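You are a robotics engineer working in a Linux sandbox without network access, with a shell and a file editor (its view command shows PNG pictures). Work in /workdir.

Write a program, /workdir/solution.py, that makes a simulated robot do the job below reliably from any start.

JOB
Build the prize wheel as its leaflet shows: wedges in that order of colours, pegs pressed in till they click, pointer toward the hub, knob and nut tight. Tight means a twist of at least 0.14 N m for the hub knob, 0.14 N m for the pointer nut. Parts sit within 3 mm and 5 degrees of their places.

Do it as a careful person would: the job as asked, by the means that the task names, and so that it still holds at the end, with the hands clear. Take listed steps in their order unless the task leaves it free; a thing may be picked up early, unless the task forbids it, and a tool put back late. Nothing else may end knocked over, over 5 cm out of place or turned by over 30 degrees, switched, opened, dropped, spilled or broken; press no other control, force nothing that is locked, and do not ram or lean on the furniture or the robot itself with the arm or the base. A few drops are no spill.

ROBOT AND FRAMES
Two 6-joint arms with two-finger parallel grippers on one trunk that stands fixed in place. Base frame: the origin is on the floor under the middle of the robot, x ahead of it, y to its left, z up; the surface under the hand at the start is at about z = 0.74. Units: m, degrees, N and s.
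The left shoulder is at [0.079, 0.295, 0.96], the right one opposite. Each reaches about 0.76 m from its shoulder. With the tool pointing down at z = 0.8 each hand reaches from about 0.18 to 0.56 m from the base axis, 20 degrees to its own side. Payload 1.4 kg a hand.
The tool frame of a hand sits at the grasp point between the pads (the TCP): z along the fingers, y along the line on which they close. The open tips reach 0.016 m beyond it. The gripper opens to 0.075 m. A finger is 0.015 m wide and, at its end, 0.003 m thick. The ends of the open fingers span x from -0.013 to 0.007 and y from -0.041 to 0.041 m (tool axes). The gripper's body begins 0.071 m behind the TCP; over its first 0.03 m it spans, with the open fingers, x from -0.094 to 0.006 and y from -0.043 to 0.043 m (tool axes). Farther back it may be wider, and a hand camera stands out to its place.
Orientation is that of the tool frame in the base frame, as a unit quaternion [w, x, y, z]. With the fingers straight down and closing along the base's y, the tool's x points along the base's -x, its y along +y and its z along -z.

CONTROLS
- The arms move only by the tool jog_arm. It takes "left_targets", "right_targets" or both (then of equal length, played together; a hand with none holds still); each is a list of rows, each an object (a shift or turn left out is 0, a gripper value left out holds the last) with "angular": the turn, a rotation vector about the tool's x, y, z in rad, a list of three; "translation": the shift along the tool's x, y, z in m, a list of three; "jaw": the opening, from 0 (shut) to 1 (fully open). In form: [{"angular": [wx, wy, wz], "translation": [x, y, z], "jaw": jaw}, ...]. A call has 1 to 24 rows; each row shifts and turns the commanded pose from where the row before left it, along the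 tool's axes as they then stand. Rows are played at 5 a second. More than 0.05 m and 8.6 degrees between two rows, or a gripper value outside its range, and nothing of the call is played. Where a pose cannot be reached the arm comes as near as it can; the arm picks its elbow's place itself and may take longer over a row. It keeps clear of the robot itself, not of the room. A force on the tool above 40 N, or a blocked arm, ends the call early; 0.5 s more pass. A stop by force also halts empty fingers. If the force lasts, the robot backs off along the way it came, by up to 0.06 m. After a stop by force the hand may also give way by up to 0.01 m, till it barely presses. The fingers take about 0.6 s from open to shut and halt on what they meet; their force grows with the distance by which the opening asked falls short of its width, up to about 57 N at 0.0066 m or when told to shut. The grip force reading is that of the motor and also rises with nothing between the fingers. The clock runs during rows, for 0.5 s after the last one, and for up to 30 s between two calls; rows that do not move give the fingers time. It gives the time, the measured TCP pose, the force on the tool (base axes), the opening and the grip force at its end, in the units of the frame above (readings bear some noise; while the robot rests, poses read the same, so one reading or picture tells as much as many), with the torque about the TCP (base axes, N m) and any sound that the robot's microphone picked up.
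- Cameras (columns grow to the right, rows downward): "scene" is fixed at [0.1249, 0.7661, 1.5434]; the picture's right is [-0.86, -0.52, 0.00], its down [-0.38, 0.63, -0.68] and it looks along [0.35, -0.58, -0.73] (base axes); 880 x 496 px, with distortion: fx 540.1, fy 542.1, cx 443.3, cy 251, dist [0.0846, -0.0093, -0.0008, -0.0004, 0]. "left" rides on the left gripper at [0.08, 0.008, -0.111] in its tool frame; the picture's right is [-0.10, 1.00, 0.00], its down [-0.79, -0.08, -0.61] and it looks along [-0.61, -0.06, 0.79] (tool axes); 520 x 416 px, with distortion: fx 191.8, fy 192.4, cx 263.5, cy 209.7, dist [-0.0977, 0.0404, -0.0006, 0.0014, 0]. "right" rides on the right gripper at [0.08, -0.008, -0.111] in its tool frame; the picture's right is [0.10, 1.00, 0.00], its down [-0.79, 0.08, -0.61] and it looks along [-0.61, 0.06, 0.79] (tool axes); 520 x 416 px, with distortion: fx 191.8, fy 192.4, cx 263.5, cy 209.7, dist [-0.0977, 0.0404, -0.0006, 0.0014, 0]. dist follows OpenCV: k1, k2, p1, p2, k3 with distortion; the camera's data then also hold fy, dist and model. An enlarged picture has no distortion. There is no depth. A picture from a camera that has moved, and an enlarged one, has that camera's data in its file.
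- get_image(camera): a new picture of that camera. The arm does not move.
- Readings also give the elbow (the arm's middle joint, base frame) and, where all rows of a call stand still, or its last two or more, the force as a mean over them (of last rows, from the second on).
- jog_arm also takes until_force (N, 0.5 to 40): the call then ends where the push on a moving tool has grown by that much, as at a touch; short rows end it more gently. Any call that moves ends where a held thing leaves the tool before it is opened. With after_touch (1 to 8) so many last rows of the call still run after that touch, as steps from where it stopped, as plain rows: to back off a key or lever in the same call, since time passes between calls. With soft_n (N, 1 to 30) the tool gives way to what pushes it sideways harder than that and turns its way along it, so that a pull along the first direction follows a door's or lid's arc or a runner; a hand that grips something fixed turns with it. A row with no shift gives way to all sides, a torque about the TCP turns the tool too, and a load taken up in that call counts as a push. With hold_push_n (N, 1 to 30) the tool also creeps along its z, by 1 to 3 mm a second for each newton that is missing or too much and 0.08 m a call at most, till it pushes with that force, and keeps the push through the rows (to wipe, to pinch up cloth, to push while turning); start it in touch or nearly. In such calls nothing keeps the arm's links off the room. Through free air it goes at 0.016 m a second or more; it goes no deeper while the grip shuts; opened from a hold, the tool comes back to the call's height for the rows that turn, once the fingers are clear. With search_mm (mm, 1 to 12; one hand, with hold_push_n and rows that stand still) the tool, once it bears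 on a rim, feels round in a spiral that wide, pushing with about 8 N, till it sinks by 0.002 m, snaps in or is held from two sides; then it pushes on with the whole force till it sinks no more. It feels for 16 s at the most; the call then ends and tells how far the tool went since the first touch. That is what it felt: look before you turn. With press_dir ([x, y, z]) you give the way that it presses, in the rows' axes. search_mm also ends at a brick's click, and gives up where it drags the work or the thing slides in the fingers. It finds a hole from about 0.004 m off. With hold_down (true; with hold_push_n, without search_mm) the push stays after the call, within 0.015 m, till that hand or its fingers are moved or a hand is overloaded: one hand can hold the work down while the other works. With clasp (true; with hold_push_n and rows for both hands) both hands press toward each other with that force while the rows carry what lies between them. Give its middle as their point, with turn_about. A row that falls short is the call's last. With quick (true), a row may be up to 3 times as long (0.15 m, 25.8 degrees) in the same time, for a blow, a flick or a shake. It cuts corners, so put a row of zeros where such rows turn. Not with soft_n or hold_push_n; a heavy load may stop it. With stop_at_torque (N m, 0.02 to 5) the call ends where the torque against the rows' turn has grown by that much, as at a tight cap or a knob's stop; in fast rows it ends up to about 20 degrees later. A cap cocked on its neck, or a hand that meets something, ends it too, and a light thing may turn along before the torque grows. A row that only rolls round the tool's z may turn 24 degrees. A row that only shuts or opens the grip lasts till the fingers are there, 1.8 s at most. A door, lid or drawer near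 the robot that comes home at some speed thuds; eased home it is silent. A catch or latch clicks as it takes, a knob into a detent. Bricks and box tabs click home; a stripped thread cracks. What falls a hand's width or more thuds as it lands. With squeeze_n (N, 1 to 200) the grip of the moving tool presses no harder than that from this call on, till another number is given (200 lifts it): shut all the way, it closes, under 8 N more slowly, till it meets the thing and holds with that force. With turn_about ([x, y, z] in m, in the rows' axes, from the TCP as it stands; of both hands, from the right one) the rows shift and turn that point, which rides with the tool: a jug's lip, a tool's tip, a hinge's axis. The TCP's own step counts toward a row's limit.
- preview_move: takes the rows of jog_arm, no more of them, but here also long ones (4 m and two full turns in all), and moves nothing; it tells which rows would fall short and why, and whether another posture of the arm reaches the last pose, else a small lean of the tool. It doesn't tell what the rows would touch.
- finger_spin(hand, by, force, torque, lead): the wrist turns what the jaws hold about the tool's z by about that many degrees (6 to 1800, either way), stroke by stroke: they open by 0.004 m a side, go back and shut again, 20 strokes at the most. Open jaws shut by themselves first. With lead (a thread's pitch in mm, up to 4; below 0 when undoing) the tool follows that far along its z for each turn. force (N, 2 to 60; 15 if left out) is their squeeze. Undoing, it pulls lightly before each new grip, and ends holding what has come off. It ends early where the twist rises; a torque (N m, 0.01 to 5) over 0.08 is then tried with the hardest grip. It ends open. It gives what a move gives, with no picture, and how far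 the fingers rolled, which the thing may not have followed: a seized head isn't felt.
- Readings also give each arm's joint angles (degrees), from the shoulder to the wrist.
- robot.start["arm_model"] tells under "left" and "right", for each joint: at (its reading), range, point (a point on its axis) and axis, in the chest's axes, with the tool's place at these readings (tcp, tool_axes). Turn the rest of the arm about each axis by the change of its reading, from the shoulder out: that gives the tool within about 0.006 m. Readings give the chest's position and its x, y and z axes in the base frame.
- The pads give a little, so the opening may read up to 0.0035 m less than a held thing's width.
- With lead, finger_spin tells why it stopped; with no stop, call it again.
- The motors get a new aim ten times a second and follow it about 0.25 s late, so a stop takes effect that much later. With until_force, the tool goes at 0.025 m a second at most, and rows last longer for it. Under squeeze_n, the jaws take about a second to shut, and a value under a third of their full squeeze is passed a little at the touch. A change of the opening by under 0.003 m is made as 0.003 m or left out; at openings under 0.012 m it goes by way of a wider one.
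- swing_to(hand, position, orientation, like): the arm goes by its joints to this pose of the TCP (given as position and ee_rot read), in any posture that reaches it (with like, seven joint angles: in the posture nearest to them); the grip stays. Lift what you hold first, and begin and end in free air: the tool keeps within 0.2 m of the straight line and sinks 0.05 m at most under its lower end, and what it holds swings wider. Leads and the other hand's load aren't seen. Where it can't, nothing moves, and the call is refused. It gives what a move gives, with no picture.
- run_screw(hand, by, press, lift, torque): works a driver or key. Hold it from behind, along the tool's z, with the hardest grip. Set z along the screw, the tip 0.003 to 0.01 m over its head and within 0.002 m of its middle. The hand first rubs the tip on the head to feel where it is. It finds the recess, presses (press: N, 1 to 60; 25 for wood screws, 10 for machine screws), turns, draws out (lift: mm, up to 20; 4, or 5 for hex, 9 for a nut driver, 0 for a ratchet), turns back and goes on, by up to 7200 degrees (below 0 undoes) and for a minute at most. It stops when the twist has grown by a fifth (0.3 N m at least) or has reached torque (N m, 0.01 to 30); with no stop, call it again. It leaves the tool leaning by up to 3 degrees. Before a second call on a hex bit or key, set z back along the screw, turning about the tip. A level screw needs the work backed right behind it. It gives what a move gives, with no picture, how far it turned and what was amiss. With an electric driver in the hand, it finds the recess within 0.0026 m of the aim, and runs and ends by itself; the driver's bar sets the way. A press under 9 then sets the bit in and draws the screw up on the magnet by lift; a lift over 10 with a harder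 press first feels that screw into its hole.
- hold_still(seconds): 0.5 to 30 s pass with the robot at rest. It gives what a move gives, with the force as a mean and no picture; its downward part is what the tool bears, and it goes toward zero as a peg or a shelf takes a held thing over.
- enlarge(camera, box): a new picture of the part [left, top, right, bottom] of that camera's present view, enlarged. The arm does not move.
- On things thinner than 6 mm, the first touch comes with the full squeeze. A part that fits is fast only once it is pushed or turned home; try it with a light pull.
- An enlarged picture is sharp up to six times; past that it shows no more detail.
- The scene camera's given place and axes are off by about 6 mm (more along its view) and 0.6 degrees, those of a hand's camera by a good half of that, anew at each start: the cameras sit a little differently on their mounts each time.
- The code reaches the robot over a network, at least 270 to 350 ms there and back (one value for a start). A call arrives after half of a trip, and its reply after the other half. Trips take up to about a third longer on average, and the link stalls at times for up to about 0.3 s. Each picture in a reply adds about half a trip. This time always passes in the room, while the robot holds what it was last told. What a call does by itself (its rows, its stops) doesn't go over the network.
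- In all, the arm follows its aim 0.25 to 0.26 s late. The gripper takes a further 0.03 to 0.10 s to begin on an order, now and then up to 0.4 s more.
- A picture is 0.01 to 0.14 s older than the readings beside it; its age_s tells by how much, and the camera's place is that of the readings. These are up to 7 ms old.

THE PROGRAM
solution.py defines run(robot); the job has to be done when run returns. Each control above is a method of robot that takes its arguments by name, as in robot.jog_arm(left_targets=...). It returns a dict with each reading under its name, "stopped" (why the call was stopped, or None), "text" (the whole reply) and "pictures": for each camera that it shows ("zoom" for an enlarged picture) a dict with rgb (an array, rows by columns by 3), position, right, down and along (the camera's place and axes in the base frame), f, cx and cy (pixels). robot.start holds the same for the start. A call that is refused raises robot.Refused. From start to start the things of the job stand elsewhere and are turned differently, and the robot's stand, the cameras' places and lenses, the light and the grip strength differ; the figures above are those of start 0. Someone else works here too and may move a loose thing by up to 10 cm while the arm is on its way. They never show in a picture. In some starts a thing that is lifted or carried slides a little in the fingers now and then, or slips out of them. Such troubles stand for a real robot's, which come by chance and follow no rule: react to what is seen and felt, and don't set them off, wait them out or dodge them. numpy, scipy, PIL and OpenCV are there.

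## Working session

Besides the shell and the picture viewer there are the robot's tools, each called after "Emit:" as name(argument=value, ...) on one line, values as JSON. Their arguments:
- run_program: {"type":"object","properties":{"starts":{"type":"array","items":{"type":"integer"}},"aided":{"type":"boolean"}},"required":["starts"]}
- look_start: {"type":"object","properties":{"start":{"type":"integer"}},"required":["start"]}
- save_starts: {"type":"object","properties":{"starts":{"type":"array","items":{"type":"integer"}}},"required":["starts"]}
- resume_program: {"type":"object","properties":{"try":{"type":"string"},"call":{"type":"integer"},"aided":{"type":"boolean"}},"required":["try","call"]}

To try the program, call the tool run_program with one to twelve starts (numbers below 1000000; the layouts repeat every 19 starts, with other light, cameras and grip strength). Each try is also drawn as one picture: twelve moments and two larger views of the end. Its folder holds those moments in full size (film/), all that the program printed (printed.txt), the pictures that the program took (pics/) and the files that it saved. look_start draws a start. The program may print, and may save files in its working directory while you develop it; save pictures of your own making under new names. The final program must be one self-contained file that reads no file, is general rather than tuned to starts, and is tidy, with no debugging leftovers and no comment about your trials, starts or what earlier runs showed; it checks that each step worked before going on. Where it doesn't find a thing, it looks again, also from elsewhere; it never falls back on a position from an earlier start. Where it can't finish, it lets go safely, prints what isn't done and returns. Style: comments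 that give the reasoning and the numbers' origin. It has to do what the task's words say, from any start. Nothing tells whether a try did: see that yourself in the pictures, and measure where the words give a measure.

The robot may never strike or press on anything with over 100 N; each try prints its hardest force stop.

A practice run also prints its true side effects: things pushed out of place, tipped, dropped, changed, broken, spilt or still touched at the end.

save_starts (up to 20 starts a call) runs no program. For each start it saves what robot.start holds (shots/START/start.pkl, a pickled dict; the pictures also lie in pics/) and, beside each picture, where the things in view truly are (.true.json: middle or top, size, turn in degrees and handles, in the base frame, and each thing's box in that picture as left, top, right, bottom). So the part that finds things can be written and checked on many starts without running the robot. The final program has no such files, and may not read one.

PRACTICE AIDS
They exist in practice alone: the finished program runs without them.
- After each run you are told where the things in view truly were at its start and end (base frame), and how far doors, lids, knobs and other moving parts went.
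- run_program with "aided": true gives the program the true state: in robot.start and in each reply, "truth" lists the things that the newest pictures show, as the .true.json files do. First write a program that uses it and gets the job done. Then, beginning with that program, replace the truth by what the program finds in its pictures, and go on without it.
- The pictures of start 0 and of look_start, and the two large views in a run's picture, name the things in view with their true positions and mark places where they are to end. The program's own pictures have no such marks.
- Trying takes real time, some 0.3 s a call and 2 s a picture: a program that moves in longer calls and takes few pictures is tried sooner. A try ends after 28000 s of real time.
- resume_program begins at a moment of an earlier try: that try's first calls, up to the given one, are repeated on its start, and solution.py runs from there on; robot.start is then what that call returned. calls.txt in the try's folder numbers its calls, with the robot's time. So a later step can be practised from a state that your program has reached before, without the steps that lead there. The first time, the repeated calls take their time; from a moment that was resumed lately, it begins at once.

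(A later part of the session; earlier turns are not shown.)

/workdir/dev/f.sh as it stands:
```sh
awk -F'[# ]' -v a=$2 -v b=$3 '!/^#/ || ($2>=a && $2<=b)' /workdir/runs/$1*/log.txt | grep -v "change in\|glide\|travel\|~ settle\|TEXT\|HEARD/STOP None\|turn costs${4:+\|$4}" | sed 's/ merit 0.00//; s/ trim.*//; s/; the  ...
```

Emit:
run_program(starts=[31,32,33,34,111,112,113,114], aided=true)

```text
start 31: the program ran to its end; ended at 3552 s after 1396 calls; force stops 1, the hardest at 40 N; side effects: none; picture: runs/046_start31/film.png
truly, at the start (base frame, m): wheel stand middle [0.541, -0.02, 0.79], turned -84.0 degrees; thrust bearing middle [0.309, -0.269, 0.746], turned 50.0 degrees; wheel disc middle [0.514, 0.2, 0.756], turned -160.0 degrees; prize wedge middle [0.579, -0.185, 0.746], turned 44.0 degrees; prize wedge middle [0.377, -0.32, 0.746], turned 177.0 degrees; prize wedge middle [0.49, -0.346, 0.746], turned 67.0 degrees; prize wedge middle [0.41, -0.154, 0.746], turned -177.0 degrees; prize wedge middle [0.589, -0.299, 0.746], turned 179.0 degrees; prize wedge middle [0.471, -0.245, 0.746], turned 96.0 degrees; hub collar middle [0.354, -0.013, 0.745], turned -143.0 degrees; pointer post middle [0.66, 0.163, 0.77], turned 171.0 degrees; pointer middle [0.423, 0.401, 0.745], turned -18.0 degrees; wheel peg middle [0.39, 0.337, 0.747], turned 97.0 degrees; wheel peg middle [0.42, 0.256, 0.747], turned 148.0 degrees; wheel peg middle [0.321, 0.235, 0.747], turned 44.0 degrees; wheel peg middle [0.432, -0.015, 0.747], turned -129.0 degrees
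truly, at the end (base frame, m): wheel stand middle [0.377, -0.074, 0.79], turned -82.0 degrees; wheel disc middle [0.373, -0.048, 0.789], turned -82.0 degrees; prize wedge middle [0.38, -0.103, 0.791], turned -82.0 degrees; prize wedge middle [0.424, -0.069, 0.791], turned -22.0 degrees; prize wedge middle [0.416, -0.015, 0.791], turned 38.0 degrees; prize wedge middle [0.365, 0.006, 0.791], turned 98.0 degrees; prize wedge middle [0.321, -0.028, 0.791], turned 158.0 degrees; prize wedge middle [0.329, -0.083, 0.791], turned -142.0 degrees; hub collar middle [0.393, 0.125, 0.752], turned 125.0 degrees; pointer post middle [0.66, 0.163, 0.77], turned 171.0 degrees; pointer middle [0.423, 0.401, 0.745], turned -18.0 degrees; wheel peg middle [0.431, -0.072, 0.795], turned -151.0 degrees; wheel peg middle [0.382, -0.11, 0.795], turned -115.0 degrees; wheel peg middle [0.422, -0.01, 0.795], turned -72.0 degrees; wheel peg middle [0.324, -0.087, 0.795], turned 8.0 degrees; wheel peg middle [0.365, 0.013, 0.795], turned 53.0 degrees
Mishap: dev drop 168.
Mishap: dev drop 240.
Mishap: the right arm was stopped at 768 s: stopped in row 6 (right hand): the force on the tool passed its limit at 40 N (the readings are from after the stop); the commanded pose is now the measured one.
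Mishap: dev drop 331.
Mishap: dev drop 393.
Mishap: dev drop 775.
Mishap: the collar is nowhere to be seen.
Mishap: the collar is nowhere to be seen.
Mishap: the collar is nowhere to be seen.
Mishap: the collar is nowhere to be seen.
Mishap: the collar is nowhere to be seen.
Not done: collar, knob, post, pointer, nut

start 32: the program ran to its end; ended at 2137 s after 888 calls; force stops 0; side effects: none; picture: runs/046_start32/film.png
truly, at the start (base frame, m): wheel stand middle [0.575, 0.033, 0.79], turned -81.0 degrees; thrust bearing middle [0.301, 0.241, 0.746], turned -14.0 degrees; wheel disc middle [0.556, 0.354, 0.756], turned 21.0 degrees; prize wedge middle [0.576, -0.137, 0.746], turned -179.0 degrees; prize wedge middle [0.327, -0.256, 0.746], turned 28.0 degrees; prize wedge middle [0.451, -0.274, 0.746], turned -77.0 degrees; prize wedge middle [0.383, -0.126, 0.746], turned 179.0 degrees; prize wedge middle [0.557, -0.255, 0.746], turned -21.0 degrees; prize wedge middle [0.474, -0.133, 0.746], turned 127.0 degrees; hub collar middle [0.391, 0.05, 0.745], turned 166.0 degrees; pointer post middle [0.406, 0.258, 0.77], turned 133.0 degrees; pointer middle [0.446, 0.145, 0.745], turned -9.0 degrees; wheel peg middle [0.396, 0.357, 0.747], turned 93.0 degrees; wheel peg middle [0.397, 0.438, 0.747], turned 133.0 degrees; wheel peg middle [0.375, 0.391, 0.747], turned 83.0 degrees; wheel peg middle [0.306, 0.161, 0.747], turned -126.0 degrees
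truly, at the end (base frame, m): wheel stand middle [0.375, 0.0, 0.79], turned -80.0 degrees; wheel disc middle [0.371, 0.026, 0.789], turned -28.0 degrees; prize wedge middle [0.325, -0.003, 0.791], turned -148.0 degrees; prize wedge middle [0.373, -0.028, 0.791], turned -88.0 degrees; prize wedge middle [0.419, 0.001, 0.791], turned -28.0 degrees; prize wedge middle [0.417, 0.055, 0.791], turned 32.0 degrees; prize wedge middle [0.368, 0.081, 0.791], turned 92.0 degrees; prize wedge middle [0.322, 0.052, 0.791], turned 152.0 degrees; hub collar middle [0.458, 0.222, 0.745], turned 166.0 degrees; pointer post middle [0.406, 0.258, 0.77], turned 133.0 degrees; pointer middle [0.446, 0.145, 0.745], turned -9.0 degrees; wheel peg middle [0.368, 0.088, 0.795], turned 114.0 degrees; wheel peg middle [0.318, -0.007, 0.795], turned 117.0 degrees; wheel peg middle [0.316, 0.055, 0.795], turned 75.0 degrees; wheel peg middle [0.373, -0.036, 0.795], turned 179.0 degrees; wheel peg middle [0.423, 0.059, 0.795], turned 61.0 degrees
Mishap: the fingers did not close on the red wedge.
Mishap: the red wedge lies too far off for this grip.
Mishap: dev drop 295.
Mishap: the red wedge is not where it was.
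Mishap: the peg 5 does not go in.
Mishap: dev drop 570.
Mishap: dev drop 592.
Mishap: dev drop 716.
Mishap: no hand can move the peg 3 as it has to.
Mishap: no hand can move the peg 3 as it has to.
Mishap: no hand can move the peg 3 as it has to.
Mishap: no hand can move the peg 3 as it has to.
Mishap: no hand can move the peg 3 as it has to.
Not done: peg 3, collar, knob, post, pointer, nut

start 33: the program ran to its end; ended at 3918 s after 1712 calls; force stops 0; side effects: none; picture: runs/046_start33/film.png
truly, at the start (base frame, m): wheel stand middle [0.6, 0.119, 0.79], turned -88.0 degrees; thrust bearing middle [0.415, 0.029, 0.746], turned -84.0 degrees; wheel disc middle [0.639, 0.411, 0.756], turned 62.0 degrees; prize wedge middle [0.631, -0.087, 0.746], turned -150.0 degrees; prize wedge middle [0.414, -0.188, 0.746], turned 164.0 degrees; prize wedge middle [0.521, -0.178, 0.746], turned -173.0 degrees; prize wedge middle [0.438, -0.062, 0.746], turned -172.0 degrees; prize wedge middle [0.61, -0.192, 0.746], turned -80.0 degrees; prize wedge middle [0.543, -0.045, 0.746], turned -180.0 degrees; hub collar middle [0.452, 0.214, 0.745], turned -108.0 degrees; pointer post middle [0.432, 0.143, 0.77], turned -76.0 degrees; pointer middle [0.447, 0.576, 0.745], turned 93.0 degrees; wheel peg middle [0.591, 0.256, 0.747], turned -149.0 degrees; wheel peg middle [0.493, 0.152, 0.747], turned 145.0 degrees; wheel peg middle [0.469, 0.32, 0.747], turned -134.0 degrees; wheel peg middle [0.371, 0.494, 0.747], turned 101.0 degrees
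truly, at the end (base frame, m): wheel stand middle [0.41, 0.104, 0.79], turned -87.0 degrees; thrust bearing middle [0.408, 0.13, 0.767], turned -68.0 degrees; wheel disc middle [0.408, 0.13, 0.789], turned -146.0 degrees; prize wedge middle [0.412, 0.075, 0.791], turned -86.0 degrees; prize wedge middle [0.457, 0.106, 0.791], turned -26.0 degrees; prize wedge middle [0.454, 0.161, 0.791], turned 34.0 degrees; prize wedge middle [0.405, 0.184, 0.791], turned 94.0 degrees; prize wedge middle [0.359, 0.154, 0.791], turned 154.0 degrees; prize wedge middle [0.363, 0.099, 0.791], turned -146.0 degrees; hub collar middle [0.408, 0.129, 0.81], turned -120.0 degrees; pointer post middle [0.414, 0.027, 0.791], turned -10.0 degrees; pointer middle [0.413, 0.048, 0.826], turned -88.0 degrees; wheel peg middle [0.464, 0.102, 0.795], turned -81.0 degrees; wheel peg middle [0.412, 0.068, 0.795], turned 20.0 degrees; wheel peg middle [0.404, 0.192, 0.795], turned 51.0 degrees; wheel peg middle [0.46, 0.164, 0.795], turned 163.0 degrees
Mishap: dev drop 234.
Mishap: dev drop 256.
Mishap: dev drop 321.
Mishap: dev drop 381.
Mishap: dev drop 464.
Mishap: dev drop 572.
Mishap: dev drop 594.
Mishap: the peg 3 is not where it was.
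Mishap: the peg 2 is not where it was.
Mishap: dev drop 721.
Mishap: dev drop 990.
Mishap: dev drop 1299.
The prize wheel is built.

start 34: the program ran to its end; ended at 2706 s after 1098 calls; force stops 0; side effects: pw peg4 on the floor; picture: runs/046_start34/film.png
truly, at the start (base frame, m): wheel stand middle [0.54, -0.031, 0.79], turned -90.0 degrees; thrust bearing middle [0.439, 0.289, 0.746], turned 142.0 degrees; wheel disc middle [0.575, 0.18, 0.756], turned -86.0 degrees; prize wedge middle [0.582, -0.201, 0.746], turned 78.0 degrees; prize wedge middle [0.388, -0.306, 0.746], turned 34.0 degrees; prize wedge middle [0.489, -0.321, 0.746], turned -179.0 degrees; prize wedge middle [0.384, -0.188, 0.746], turned -165.0 degrees; prize wedge middle [0.581, -0.309, 0.746], turned 114.0 degrees; prize wedge middle [0.484, -0.213, 0.746], turned 11.0 degrees; hub collar middle [0.395, -0.008, 0.745], turned -114.0 degrees; pointer post middle [0.437, 0.087, 0.77], turned -29.0 degrees; pointer middle [0.44, 0.221, 0.745], turned 3.0 degrees; wheel peg middle [0.401, 0.136, 0.747], turned 107.0 degrees; wheel peg middle [0.571, 0.34, 0.747], turned 115.0 degrees; wheel peg middle [0.334, 0.036, 0.747], turned 0.0 degrees; wheel peg middle [0.309, -0.04, 0.747], turned -60.0 degrees
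truly, at the end (base frame, m): wheel stand middle [0.409, -0.105, 0.79], turned -64.0 degrees; thrust bearing middle [0.398, -0.082, 0.767], turned 49.0 degrees; wheel disc middle [0.398, -0.081, 0.789], turned -138.0 degrees; prize wedge middle [0.45, -0.098, 0.791], turned -18.0 degrees; prize wedge middle [0.438, -0.045, 0.791], turned 42.0 degrees; prize wedge middle [0.386, -0.028, 0.791], turned 102.0 degrees; prize wedge middle [0.346, -0.064, 0.791], turned 162.0 degrees; prize wedge middle [0.356, -0.118, 0.791], turned -138.0 degrees; prize wedge middle [0.409, -0.135, 0.791], turned -78.0 degrees; hub collar middle [0.443, -0.272, 0.745], turned -118.0 degrees; pointer post middle [0.437, 0.087, 0.77], turned -29.0 degrees; pointer middle [0.44, 0.221, 0.745], turned 3.0 degrees; wheel peg middle [0.352, -0.123, 0.795], turned -39.0 degrees; wheel peg middle [0.444, -0.04, 0.795], turned -92.0 degrees; wheel peg middle [0.411, -0.142, 0.795], turned 22.0 degrees; wheel peg middle [0.385, -0.021, 0.795], turned -160.0 degrees
Mishap: the stand is not where it was.
Mishap: the stand is not where it was.
Mishap: dev drop 366.
Mishap: dev drop 471.
Mishap: dev drop 493.
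Mishap: dev drop 516.
Mishap: the peg 3 is nowhere to be seen.
Mishap: dev drop 657.
Mishap: the peg 6 is nowhere to be seen.
Mishap: dev drop 974.
Mishap: no hand can move the peg 6 as it has to.
Mishap: no hand can move the peg 6 as it has to.
Mishap: no hand can move the peg 6 as it has to.
Mishap: no hand can move the peg 6 as it has to.
Mishap: no hand can move the peg 6 as it has to.
Not done: peg 6, collar, knob, post, pointer, nut

start 111: the program ran to its end; ended at 100 s after 55 calls; force stops 0; side effects: none; picture: runs/046_start111/film.png
truly, at the start (base frame, m): wheel stand middle [0.617, 0.069, 0.79], turned -90.0 degrees; thrust bearing middle [0.477, 0.081, 0.746], turned 140.0 degrees; wheel disc middle [0.61, 0.321, 0.756], turned -85.0 degrees; prize wedge middle [0.655, -0.11, 0.746], turned 167.0 degrees; prize wedge middle [0.397, -0.245, 0.746], turned -95.0 degrees; prize wedge middle [0.513, -0.21, 0.746], turned 17.0 degrees; prize wedge middle [0.436, -0.117, 0.746], turned -179.0 degrees; prize wedge middle [0.654, -0.211, 0.746], turned 91.0 degrees; prize wedge middle [0.525, -0.1, 0.746], turned 178.0 degrees; hub collar middle [0.591, -0.142, 0.745], turned -111.0 degrees; pointer post middle [0.592, -0.097, 0.77], turned 70.0 degrees; pointer middle [0.399, 0.086, 0.745], turned 36.0 degrees; wheel peg middle [0.466, 0.456, 0.747], turned -10.0 degrees; wheel peg middle [0.484, 0.387, 0.747], turned 40.0 degrees; wheel peg middle [0.453, 0.267, 0.747], turned 133.0 degrees; wheel peg middle [0.361, 0.422, 0.747], turned 45.0 degrees
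truly, at the end (base frame, m): wheel stand middle [0.617, 0.069, 0.79], turned -90.0 degrees; thrust bearing middle [0.477, 0.081, 0.746], turned 140.0 degrees; wheel disc middle [0.61, 0.321, 0.756], turned -85.0 degrees; prize wedge middle [0.655, -0.11, 0.746], turned 167.0 degrees; prize wedge middle [0.397, -0.245, 0.746], turned -95.0 degrees; prize wedge middle [0.513, -0.21, 0.746], turned 17.0 degrees; prize wedge middle [0.436, -0.117, 0.746], turned -179.0 degrees; prize wedge middle [0.654, -0.211, 0.746], turned 91.0 degrees; prize wedge middle [0.525, -0.1, 0.746], turned 178.0 degrees; hub collar middle [0.591, -0.142, 0.745], turned -111.0 degrees; pointer post middle [0.592, -0.097, 0.77], turned 70.0 degrees; pointer middle [0.399, 0.086, 0.745], turned 36.0 degrees; wheel peg middle [0.466, 0.456, 0.747], turned -10.0 degrees; wheel peg middle [0.484, 0.387, 0.747], turned 40.0 degrees; wheel peg middle [0.453, 0.267, 0.747], turned 133.0 degrees; wheel peg middle [0.361, 0.422, 0.747], turned 45.0 degrees
failed

start 112: the program ran to its end; ended at 102 s after 55 calls; force stops 0; side effects: none; picture: runs/046_start112/film.png
truly, at the start (base frame, m): wheel stand middle [0.611, 0.039, 0.79], turned -86.0 degrees; thrust bearing middle [0.374, -0.108, 0.746], turned 113.0 degrees; wheel disc middle [0.621, 0.305, 0.756], turned -114.0 degrees; prize wedge middle [0.617, -0.166, 0.746], turned 15.0 degrees; prize wedge middle [0.385, -0.265, 0.746], turned 138.0 degrees; prize wedge middle [0.496, -0.233, 0.746], turned -98.0 degrees; prize wedge middle [0.488, -0.302, 0.746], turned 92.0 degrees; prize wedge middle [0.655, -0.256, 0.746], turned 88.0 degrees; prize wedge middle [0.525, -0.15, 0.746], turned 178.0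 degrees; hub collar middle [0.45, -0.13, 0.745], turned -31.0 degrees; pointer post middle [0.418, 0.047, 0.77], turned 85.0 degrees; pointer middle [0.494, 0.123, 0.745], turned -162.0 degrees; wheel peg middle [0.474, 0.344, 0.747], turned 145.0 degrees; wheel peg middle [0.483, 0.193, 0.747], turned 87.0 degrees; wheel peg middle [0.474, 0.057, 0.747], turned 0.0 degrees; wheel peg middle [0.391, -0.051, 0.747], turned -87.0 degrees
truly, at the end (base frame, m): wheel stand middle [0.611, 0.039, 0.79], turned -86.0 degrees; thrust bearing middle [0.374, -0.108, 0.746], turned 113.0 degrees; wheel disc middle [0.621, 0.305, 0.756], turned -114.0 degrees; prize wedge middle [0.617, -0.166, 0.746], turned 15.0 degrees; prize wedge middle [0.385, -0.265, 0.746], turned 138.0 degrees; prize wedge middle [0.496, -0.233, 0.746], turned -98.0 degrees; prize wedge middle [0.488, -0.302, 0.746], turned 92.0 degrees; prize wedge middle [0.655, -0.256, 0.746], turned 88.0 degrees; prize wedge middle [0.525, -0.15, 0.746], turned 178.0 degrees; hub collar middle [0.45, -0.13, 0.745], turned -31.0 degrees; pointer post middle [0.418, 0.047, 0.77], turned 85.0 degrees; pointer middle [0.494, 0.123, 0.745], turned -162.0 degrees; wheel peg middle [0.474, 0.344, 0.747], turned 145.0 degrees; wheel peg middle [0.483, 0.193, 0.747], turned 87.0 degrees; wheel peg middle [0.474, 0.057, 0.747], turned 0.0 degrees; wheel peg middle [0.391, -0.051, 0.747], turned -87.0 degrees
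failed

start 113: the program ran to its end; ended at 102 s after 55 calls; force stops 0; side effects: none; picture: runs/046_start113/film.png
truly, at the start (base frame, m): wheel stand middle [0.614, 0.007, 0.79], turned -91.0 degrees; thrust bearing middle [0.509, 0.302, 0.746], turned 119.0 degrees; wheel disc middle [0.692, 0.262, 0.756], turned -146.0 degrees; prize wedge middle [0.678, -0.156, 0.746], turned -170.0 degrees; prize wedge middle [0.469, -0.272, 0.746], turned 173.0 degrees; prize wedge middle [0.602, -0.263, 0.746], turned 73.0 degrees; prize wedge middle [0.441, -0.131, 0.746], turned -109.0 degrees; prize wedge middle [0.691, -0.262, 0.746], turned 179.0 degrees; prize wedge middle [0.547, -0.168, 0.746], turned -166.0 degrees; hub collar middle [0.495, 0.05, 0.745], turned -3.0 degrees; pointer post middle [0.62, -0.194, 0.77], turned -9.0 degrees; pointer middle [0.539, 0.233, 0.745], turned -94.0 degrees; wheel peg middle [0.496, 0.376, 0.747], turned 39.0 degrees; wheel peg middle [0.489, 0.105, 0.747], turned -53.0 degrees; wheel peg middle [0.505, -0.028, 0.747], turned -158.0 degrees; wheel peg middle [0.413, 0.076, 0.747], turned 165.0 degrees
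truly, at the end (base frame, m): wheel stand middle [0.614, 0.007, 0.79], turned -91.0 degrees; thrust bearing middle [0.509, 0.302, 0.746], turned 119.0 degrees; wheel disc middle [0.692, 0.262, 0.756], turned -146.0 degrees; prize wedge middle [0.678, -0.156, 0.746], turned -170.0 degrees; prize wedge middle [0.469, -0.272, 0.746], turned 173.0 degrees; prize wedge middle [0.602, -0.263, 0.746], turned 73.0 degrees; prize wedge middle [0.441, -0.131, 0.746], turned -109.0 degrees; prize wedge middle [0.691, -0.262, 0.746], turned 179.0 degrees; prize wedge middle [0.547, -0.168, 0.746], turned -166.0 degrees; hub collar middle [0.495, 0.05, 0.745], turned -3.0 degrees; pointer post middle [0.62, -0.194, 0.77], turned -9.0 degrees; pointer middle [0.539, 0.233, 0.745], turned -94.0 degrees; wheel peg middle [0.496, 0.376, 0.747], turned 39.0 degrees; wheel peg middle [0.489, 0.105, 0.747], turned -53.0 degrees; wheel peg middle [0.505, -0.028, 0.747], turned -158.0 degrees; wheel peg middle [0.413, 0.076, 0.747], turned 165.0 degrees
failed

start 114: the program ran to its end; ended at 102 s after 55 calls; force stops 0; side effects: none; picture: runs/046_start114/film.png
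truly, at the start (base frame, m): wheel stand middle [0.615, 0.122, 0.79], turned -89.0 degrees; thrust bearing middle [0.506, 0.328, 0.746], turned -123.0 degrees; wheel disc middle [0.657, 0.386, 0.756], turned -152.0 degrees; prize wedge middle [0.662, -0.039, 0.746], turned -179.0 degrees; prize wedge middle [0.52, -0.148, 0.746], turned -115.0 degrees; prize wedge middle [0.452, 0.054, 0.746], turned -35.0 degrees; prize wedge middle [0.432, -0.082, 0.746], turned -177.0 degrees; prize wedge middle [0.641, -0.137, 0.746], turned 179.0 degrees; prize wedge middle [0.565, -0.049, 0.746], turned -171.0 degrees; hub collar middle [0.456, 0.169, 0.745], turned -123.0 degrees; pointer post middle [0.409, 0.138, 0.77], turned 172.0 degrees; pointer middle [0.471, 0.41, 0.745], turned 97.0 degrees; wheel peg middle [0.369, 0.309, 0.747], turned 176.0 degrees; wheel peg middle [0.45, 0.299, 0.747], turned 175.0 degrees; wheel peg middle [0.41, 0.507, 0.747], turned 173.0 degrees; wheel peg middle [0.481, 0.553, 0.747], turned 124.0 degrees
truly, at the end (base frame, m): wheel stand middle [0.615, 0.122, 0.79], turned -89.0 degrees; thrust bearing middle [0.506, 0.328, 0.746], turned -123.0 degrees; wheel disc middle [0.657, 0.386, 0.756], turned -152.0 degrees; prize wedge middle [0.662, -0.039, 0.746], turned -179.0 degrees; prize wedge middle [0.52, -0.148, 0.746], turned -115.0 degrees; prize wedge middle [0.452, 0.054, 0.746], turned -35.0 degrees; prize wedge middle [0.432, -0.082, 0.746], turned -177.0 degrees; prize wedge middle [0.641, -0.137, 0.746], turned 179.0 degrees; prize wedge middle [0.565, -0.049, 0.746], turned -171.0 degrees; hub collar middle [0.456, 0.169, 0.745], turned -123.0 degrees; pointer post middle [0.409, 0.138, 0.77], turned 172.0 degrees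; pointer middle [0.471, 0.41, 0.745], turned 97.0 degrees; wheel peg middle [0.369, 0.309, 0.747], turned 176.0 degrees; wheel peg middle [0.45, 0.299, 0.747], turned 175.0 degrees; wheel peg middle [0.41, 0.507, 0.747], turned 173.0 degrees; wheel peg middle [0.481, 0.553, 0.747], turned 124.0 degrees
failed
```

```bash
cd /workdir; tail -5 runs/046_start111/log.txt | cut -c1-250; cat dev/sum.py | head -20; for s in 31 32 33 34; do echo == $s; grep -E "DROP|found|gone|TROUBLE|RAMP|tighten" runs/046_start$s/log.txt | grep -v "~ found\|dev drop" | sed 's/; the commanded.*//' | cut -c1-170 | uniq -f1; done
```

```text
                                ~~~~~~~~~~^^^^^
AttributeError: Can't get local object 'main.<locals>.step'

#55 VERDICT stand 252/50/0; bearing 274/6/0; disc 0/16/0; wedge 433/6/0y17 605/6/0y-5 540/6/0y-13 471/6/0y-29 534/6/0y1 429/6/0y28; collar 463/5/0; post 418/30/0; pointer 316/5/0y126; peg 197/7/91 142/7/91 166/7/91 269/7/91
#55 END real 153.85
import sys,glob,re
for d in sorted(sum((glob.glob(f'/workdir/runs/{a}*') for a in sys.argv[1:]),[])):
    try: L=open(d+'/log.txt').read().splitlines()
    except OSError: continue
    out=[]
    for l in L:
        w=l.split()
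        if not l.startswith('#'): out.append(l.strip()[:90]); continue
        if w[1]=='PLAN':
            i=w.index('cost'); n=' '.join(w[2:i-1]).replace(' wedge','').replace('peg ','p')
            out.append(n+w[i-1][0].upper()+('' if w[i+3]=='True' else '>')+('(%s)'%w[i+1][:3] if float(w[i+1])>5 else ''))
        elif w[1]=='TURN': out.append('turn%d'%float(w[2]))
        elif w[1] in('TROUBLE','HEARD/STOP') and 'snap None' not in l: out.append('\n   '+l[:150]+' |')
        elif w[1]=='relocate' and w[2]=='stand': out.append('rev')
        elif w[1] in('RESULT','VERDICT','END','Traceback'): out.append('\n   '*(w[1]!='END')+l[:420])
    print(d.split('/')[-1],' '.join(out))
== 31
#167 DROP disc row 3 [509.8 152.9 155.7]
#180 found disc 0.67 [515.8 188.3 0.1] 0
#239 DROP orange wedge row 2 [503.5 -189.1 134.2]
#252 found orange wedge 0.86 [501.4 -197.5 0.2] 0
#319 TROUBLE the right arm was stopped at 768 s: stopped in row 6 (right hand): the force on the tool passed its limit at 40 N (the readings are from after the stop)
#330 DROP blue wedge row 3 [462.1 -328.8 53.2]
#343 found blue wedge 0.80 [480.7 -350.8 -0.7] 0
#392 DROP green wedge row 4 [553.0 -298.4 53.9]
#405 found green wedge 0.88 [566.0 -310.7 -0.6] 0
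#774 DROP collar row 6 [389.3 -34.9 131.8]
#902 TROUBLE the collar is nowhere to be seen
== 32
#252 TROUBLE the fingers did not close on the red wedge
#259 TROUBLE the red wedge lies too far off for this grip
#294 DROP red wedge row 7 [405.2 -27.4 146.7]
#316 found red wedge 0.84 [502.9 -68.9 -0.7] 0
#321 TROUBLE the red wedge is not where it was
#333 found red wedge 0.87 [548.0 10.7 -0.4] 0
#446 TROUBLE the peg 5 does not go in
#569 DROP peg 6 row 5 [433.3 329.6 122.1]
#582 found peg 6 0.80 [378.0 389.9 6.1] 0
#591 DROP peg 3 row 7 [485.7 240.7 126.7]
#640 found peg 3 0.36 [868.4 -32.9 7.8] 0
#715 DROP peg 1 row 3 [418.5 438.9 153.6]
#728 found peg 1 0.86 [424.7 422.6 6.8] 0
#835 TROUBLE no hand can move the peg 3 as it has to
== 33
#233 DROP green wedge row 6 [544.3 -22.0 137.5]
#246 found green wedge 0.86 [601.2 -122.0 7.5] 0
#255 DROP yellow wedge row 5 [435.7 -53.0 153.9]
#268 found yellow wedge 0.88 [423.5 -157.3 -1.1] 0
#320 DROP blue wedge row 2 [522.7 -174.9 148.6]
#333 found blue wedge 0.86 [510.2 -177.4 -1.2] 0
#380 DROP orange wedge row 2 [443.6 -75.9 148.5]
#393 found orange wedge 0.57 [439.1 -77.1 -1.1] 0
#463 DROP red wedge row 5 [553.2 -85.5 51.1]
#476 found red wedge 0.83 [584.5 -87.7 -0.8] 0
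#571 DROP peg 5 row 7 [531.3 362.2 114.8]
#584 found peg 5 0.86 [453.4 345.2 6.9] 0
#593 DROP peg 1 row 3 [543.0 303.4 143.6]
#606 found peg 1 0.88 [465.7 334.7 6.1] 0
#610 TROUBLE the peg 3 is not where it was
#622 found peg 3 0.85 [357.4 -41.5 6.5] 0
#625 TROUBLE the peg 2 is not where it was
#637 found peg 2 0.84 [582.2 659.2 6.0] 0
#720 DROP peg 3 row 3 [445.9 -47.1 119.6]
#733 found peg 3 0.85 [447.2 -38.5 7.0] 0
#989 DROP knob row 2 [468.6 383.9 121.3]
#1002 found knob 0.84 [456.2 418.7 -3.1] 0
#1218 tighten [15.0 17.0 26.0 22.0 23.0 28.0 28.0 33.0 30.0 24.0 27.0 31.0 24.0 28.0 33.0 55.0]
#1298 DROP nut row 6 [455.5 80.6 129.0]
#1338 found nut 0.73 [500.1 175.7 1.3] 0
#1584 tighten [10.0 14.0 18.0 23.0 22.0 33.0 35.0 32.0 28.0 32.0 28.0 37.0]
#1616 RAMP knob 1 turned -8.50 [4.0 7.0 8.0 5.0 1.0 5.0 5.0 7.0 2.0 5.0]
#1627 RAMP knob -1 turned 8.66 [-4.0 -5.0 -1.0 -3.0 -5.0 -3.0 0.0 -1.0 -13.0 -3.0]
#1651 RAMP knob -1 turned 19.93 [0.0 -11.0 -22.0 -26.0 -24.0 -21.0 -25.0 -29.0 -30.0 -23.0 -25.0 -25.0 -28.0 -19.0 -22.0 -16.0 -19.0 -21.0 -19.0 -18.0 -14.0 -17.0]
#1671 RAMP nut 1 turned -8.90 [0.0 2.0 4.0 6.0 4.0 6.0 5.0 1.0 4.0 0.0]
#1682 RAMP nut -1 turned 8.81 [-3.0 -8.0 0.0 -3.0 -6.0 -7.0 -1.0 -3.0 -4.0 -8.0]
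#1706 RAMP nut -1 turned 19.71 [-1.0 -15.0 -28.0 -37.0 -28.0 -25.0 -28.0 -24.0 -29.0 -24.0 -16.0 -18.0 -25.0 -20.0 -20.0 -26.0 -11.0 -18.0 -15.0 -15.0 -13.0 -19.0]
== 34
#132 TROUBLE the stand is not where it was
#365 DROP red wedge row 7 [437.0 -100.4 105.4]
#387 found red wedge 0.82 [575.4 -106.4 0.2] 0
#470 DROP peg 2 row 7 [508.1 205.5 85.7]
#483 found peg 2 0.88 [538.1 252.6 6.8] 0
#492 DROP peg 1 row 6 [557.3 218.0 125.6]
#505 found peg 1 0.78 [513.4 284.8 6.5] 0
#515 DROP peg 3 row 7 [337.3 108.9 110.6]
#601 gone collar
#601 found collar 0.76 [431.3 -271.9 -2.0] 0
#634 TROUBLE the peg 3 is nowhere to be seen
#656 DROP peg 6 row 2 [375.9 136.0 177.0]
#672 found peg 3 0.84 [411.5 136.3 6.9] 0
#776 TROUBLE the peg 6 is nowhere to be seen
#973 DROP peg 5 row 6 [435.3 -294.3 163.3]
#986 found peg 5 0.90 [499.9 -341.6 6.9] 0
#1081 found peg 6 0.31 [729.3 22.3 6.7] 0
#1081 TROUBLE no hand can move the peg 6 as it has to
```

```bash
cd /workdir && W=200 bash dev/f.sh 046_start31 306 330 ; grep -E "^#(319|318|317|316) " runs/046_start31/log.txt | grep -E "TEXT|~" | cut -c1-400; echo;  W=200 bash dev/f.sh 046_start32 240 262; echo; W=170 bash dev/f.sh 046_start34 118 165
```

```text
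#306 ~ T wedge(323,-42,93 y173 t0)
#307 held red wedge q 0.76 [0.2 0.1 0.0] [-0.2 0.9 0.7]
#308 sight disc q 0.44 [-0.1 -0.1 -0.4] [-0.4 0.5 -0.0]
#309 ~ T wedge(318,-45,67 y172 t0)
#310 settle [-0.1 -0.9 0.4]
#311 ~ T wedge(318,-42,51 y173 t1)
#311 lower 16.44 -> 0.08 push 0.00 [0.2 -0.4] 1.30
#312 wedge in [-4.3 7.4 -2.0 0.6 0.7 -0.2]
#315 spot red wedge q 0.86 merit 0.83 [-0.1 -0.3 0.0] [0.9 -0.3 0.2]
#315 CHECKPOINT
#315 PLAN green wedge right cost 3.07 final True tilt 8.00 width 50.00 span 50.00
#318 spot green wedge q 0.90 merit 0.88 [0.1 -0.2 -0.3] [1.5 -0.5 0.2]
#319 TROUBLE the right arm was stopped at 768 s: stopped in row 6 (right hand): the force on the tool passed its limit at 40 N (the readings are from after the stop)
#322 CHECKPOINT
#322 PLAN blue wedge right cost 3.77 final False tilt 0.00 width 66.60 span 66.60
#325 spot blue wedge q 0.94 merit 0.90 [0.1 -0.2 -0.1] [-1.1 -0.7 -0.5]
#327 settle [-0.2 -0.2 1.5]
#328 reach blue wedge [-1.2 -0.1 1.1]
#329 gap 65.50 of 66.60
#330 ~ T wedge(485,-343,6 y59 t0)
#330 DROP blue wedge row 3 [462.1 -328.8 53.2]
#317 ~ settle [4.2 -0.2 9.3] trim [0.0 0.6 0.0] [-0.8 0.2 -2.8]
#319 TEXT ['t: 768.2', "right joints allow a turn about the tool's z of: [0.0, -30.0]", 'stops so far: 1, the hardest at 40 N', 'stopped in row 6 (right hand): the force on the tool passed its limit at 40 N (the readings are from after the stop); the commanded pose is now the measured one']

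#240 ~ T wedge(414,62,52 y40 t2)
#240 lower 16.82 -> 0.94 push 0.00 [-0.1 -0.6] 0.40
#241 wedge in [16.7 -12.5 -2.2 0.9 0.6 0.6]
#242 T wedge(413,61,51 y40 t0)
#244 spot orange wedge q 0.84 merit 0.80 [-0.2 -0.8 -0.2] [1.1 -0.5 0.5]
#244 CHECKPOINT
#244 PLAN red wedge right cost 1.92 final True tilt 24.00 width 50.00 span 50.00
#247 spot red wedge q 0.79 merit 0.77 [-0.0 -0.0 0.0] [2.4 2.7 1.0]
#249 settle [1.2 -0.1 1.3]
#250 reach red wedge [0.3 -0.2 3.1]
#251 settle [0.6 0.2 3.6]
#252 T wedge(579,-136,6 y-179 t0)
#252 gap 0.00 of 50.00
#252 TROUBLE the fingers did not close on the red wedge
#255 CHECKPOINT
#255 PLAN red wedge right cost 2.72 final True tilt 0.00 width 50.00 span 50.00
#259 spot red wedge q 0.87 merit 0.85 [0.1 -0.1 0.4] [4.7 -0.9 0.4]
#259 TROUBLE the red wedge lies too far off for this grip
#262 CHECKPOINT
#262 PLAN green wedge right cost 3.03 final True tilt 0.00 width 50.00 span 50.00

#119 CHECKPOINT
#119 SITE [378.4 -85.4 0.1] []
#119 HOVER stand right 0.52
#122 sight stand q 0.65 [0.2 -0.3 0.1] [1.1 0.1 2.1]
#124 settle [-0.4 0.0 -4.0]
#125 settle [0.6 0.6 2.4]
#126 reach stand [-0.4 -0.4 2.0]
#127 gap 9.70 of 10.00
#128 T stand(409,-105,50 y-64 t0)
#129 slid [-2.3 -29.6 2.4 7.5 4.5 -0.1]
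#132 sight stand q 0.18 [-0.0 -0.0 -3.3] [0.3 -0.2 -2.1]
#132 TROUBLE the stand is not where it was
#135 CHECKPOINT
#135 SITE [386.0 -70.8 2.2] []
#135 CHECKPOINT
#135 PLAN bearing left cost 0.23 final True tilt 16.00 width 32.00 span 32.00
#140 spot bearing q 0.64 merit 0.60 [-0.1 0.0 -1.0] [-0.6 -0.6 -1.0]
#142 settle [-0.5 0.2 0.2]
#143 reach bearing [0.0 0.1 0.5]
#144 gap 30.80 of 32.00
#145 ~ T bearing(400,-80,117 y0 t0)
#146 ~ T bearing(398,-78,112 y0 t1)
#147 held bearing q 0.83 [0.7 1.2 0.3] [1.1 0.5 -1.4]
#148 sight stand q 0.15 [0.0 0.1 1.9] [2.4 -2.2 -2.0]
#148 TROUBLE the stand is not where it was
#150 ~ T bearing(398,-78,159 y0 t1)
#151 ~ T bearing(436,286,36 y0 t1)
#152 ~ T bearing(436,287,38 y0 t1)
#153 ~ T bearing(438,290,23 y0 t2)
#153 lower 30.31 -> 15.70 push 0.00 [-0.5 0.7] 0.30
#154 ~ T bearing(438,289,8 y0 t2)
#154 lower 15.70 -> 0.82 push 0.00 [-0.0 0.2] -0.20
#155 T bearing(438,290,6 y0 t0)
#156 CHECKPOINT
```

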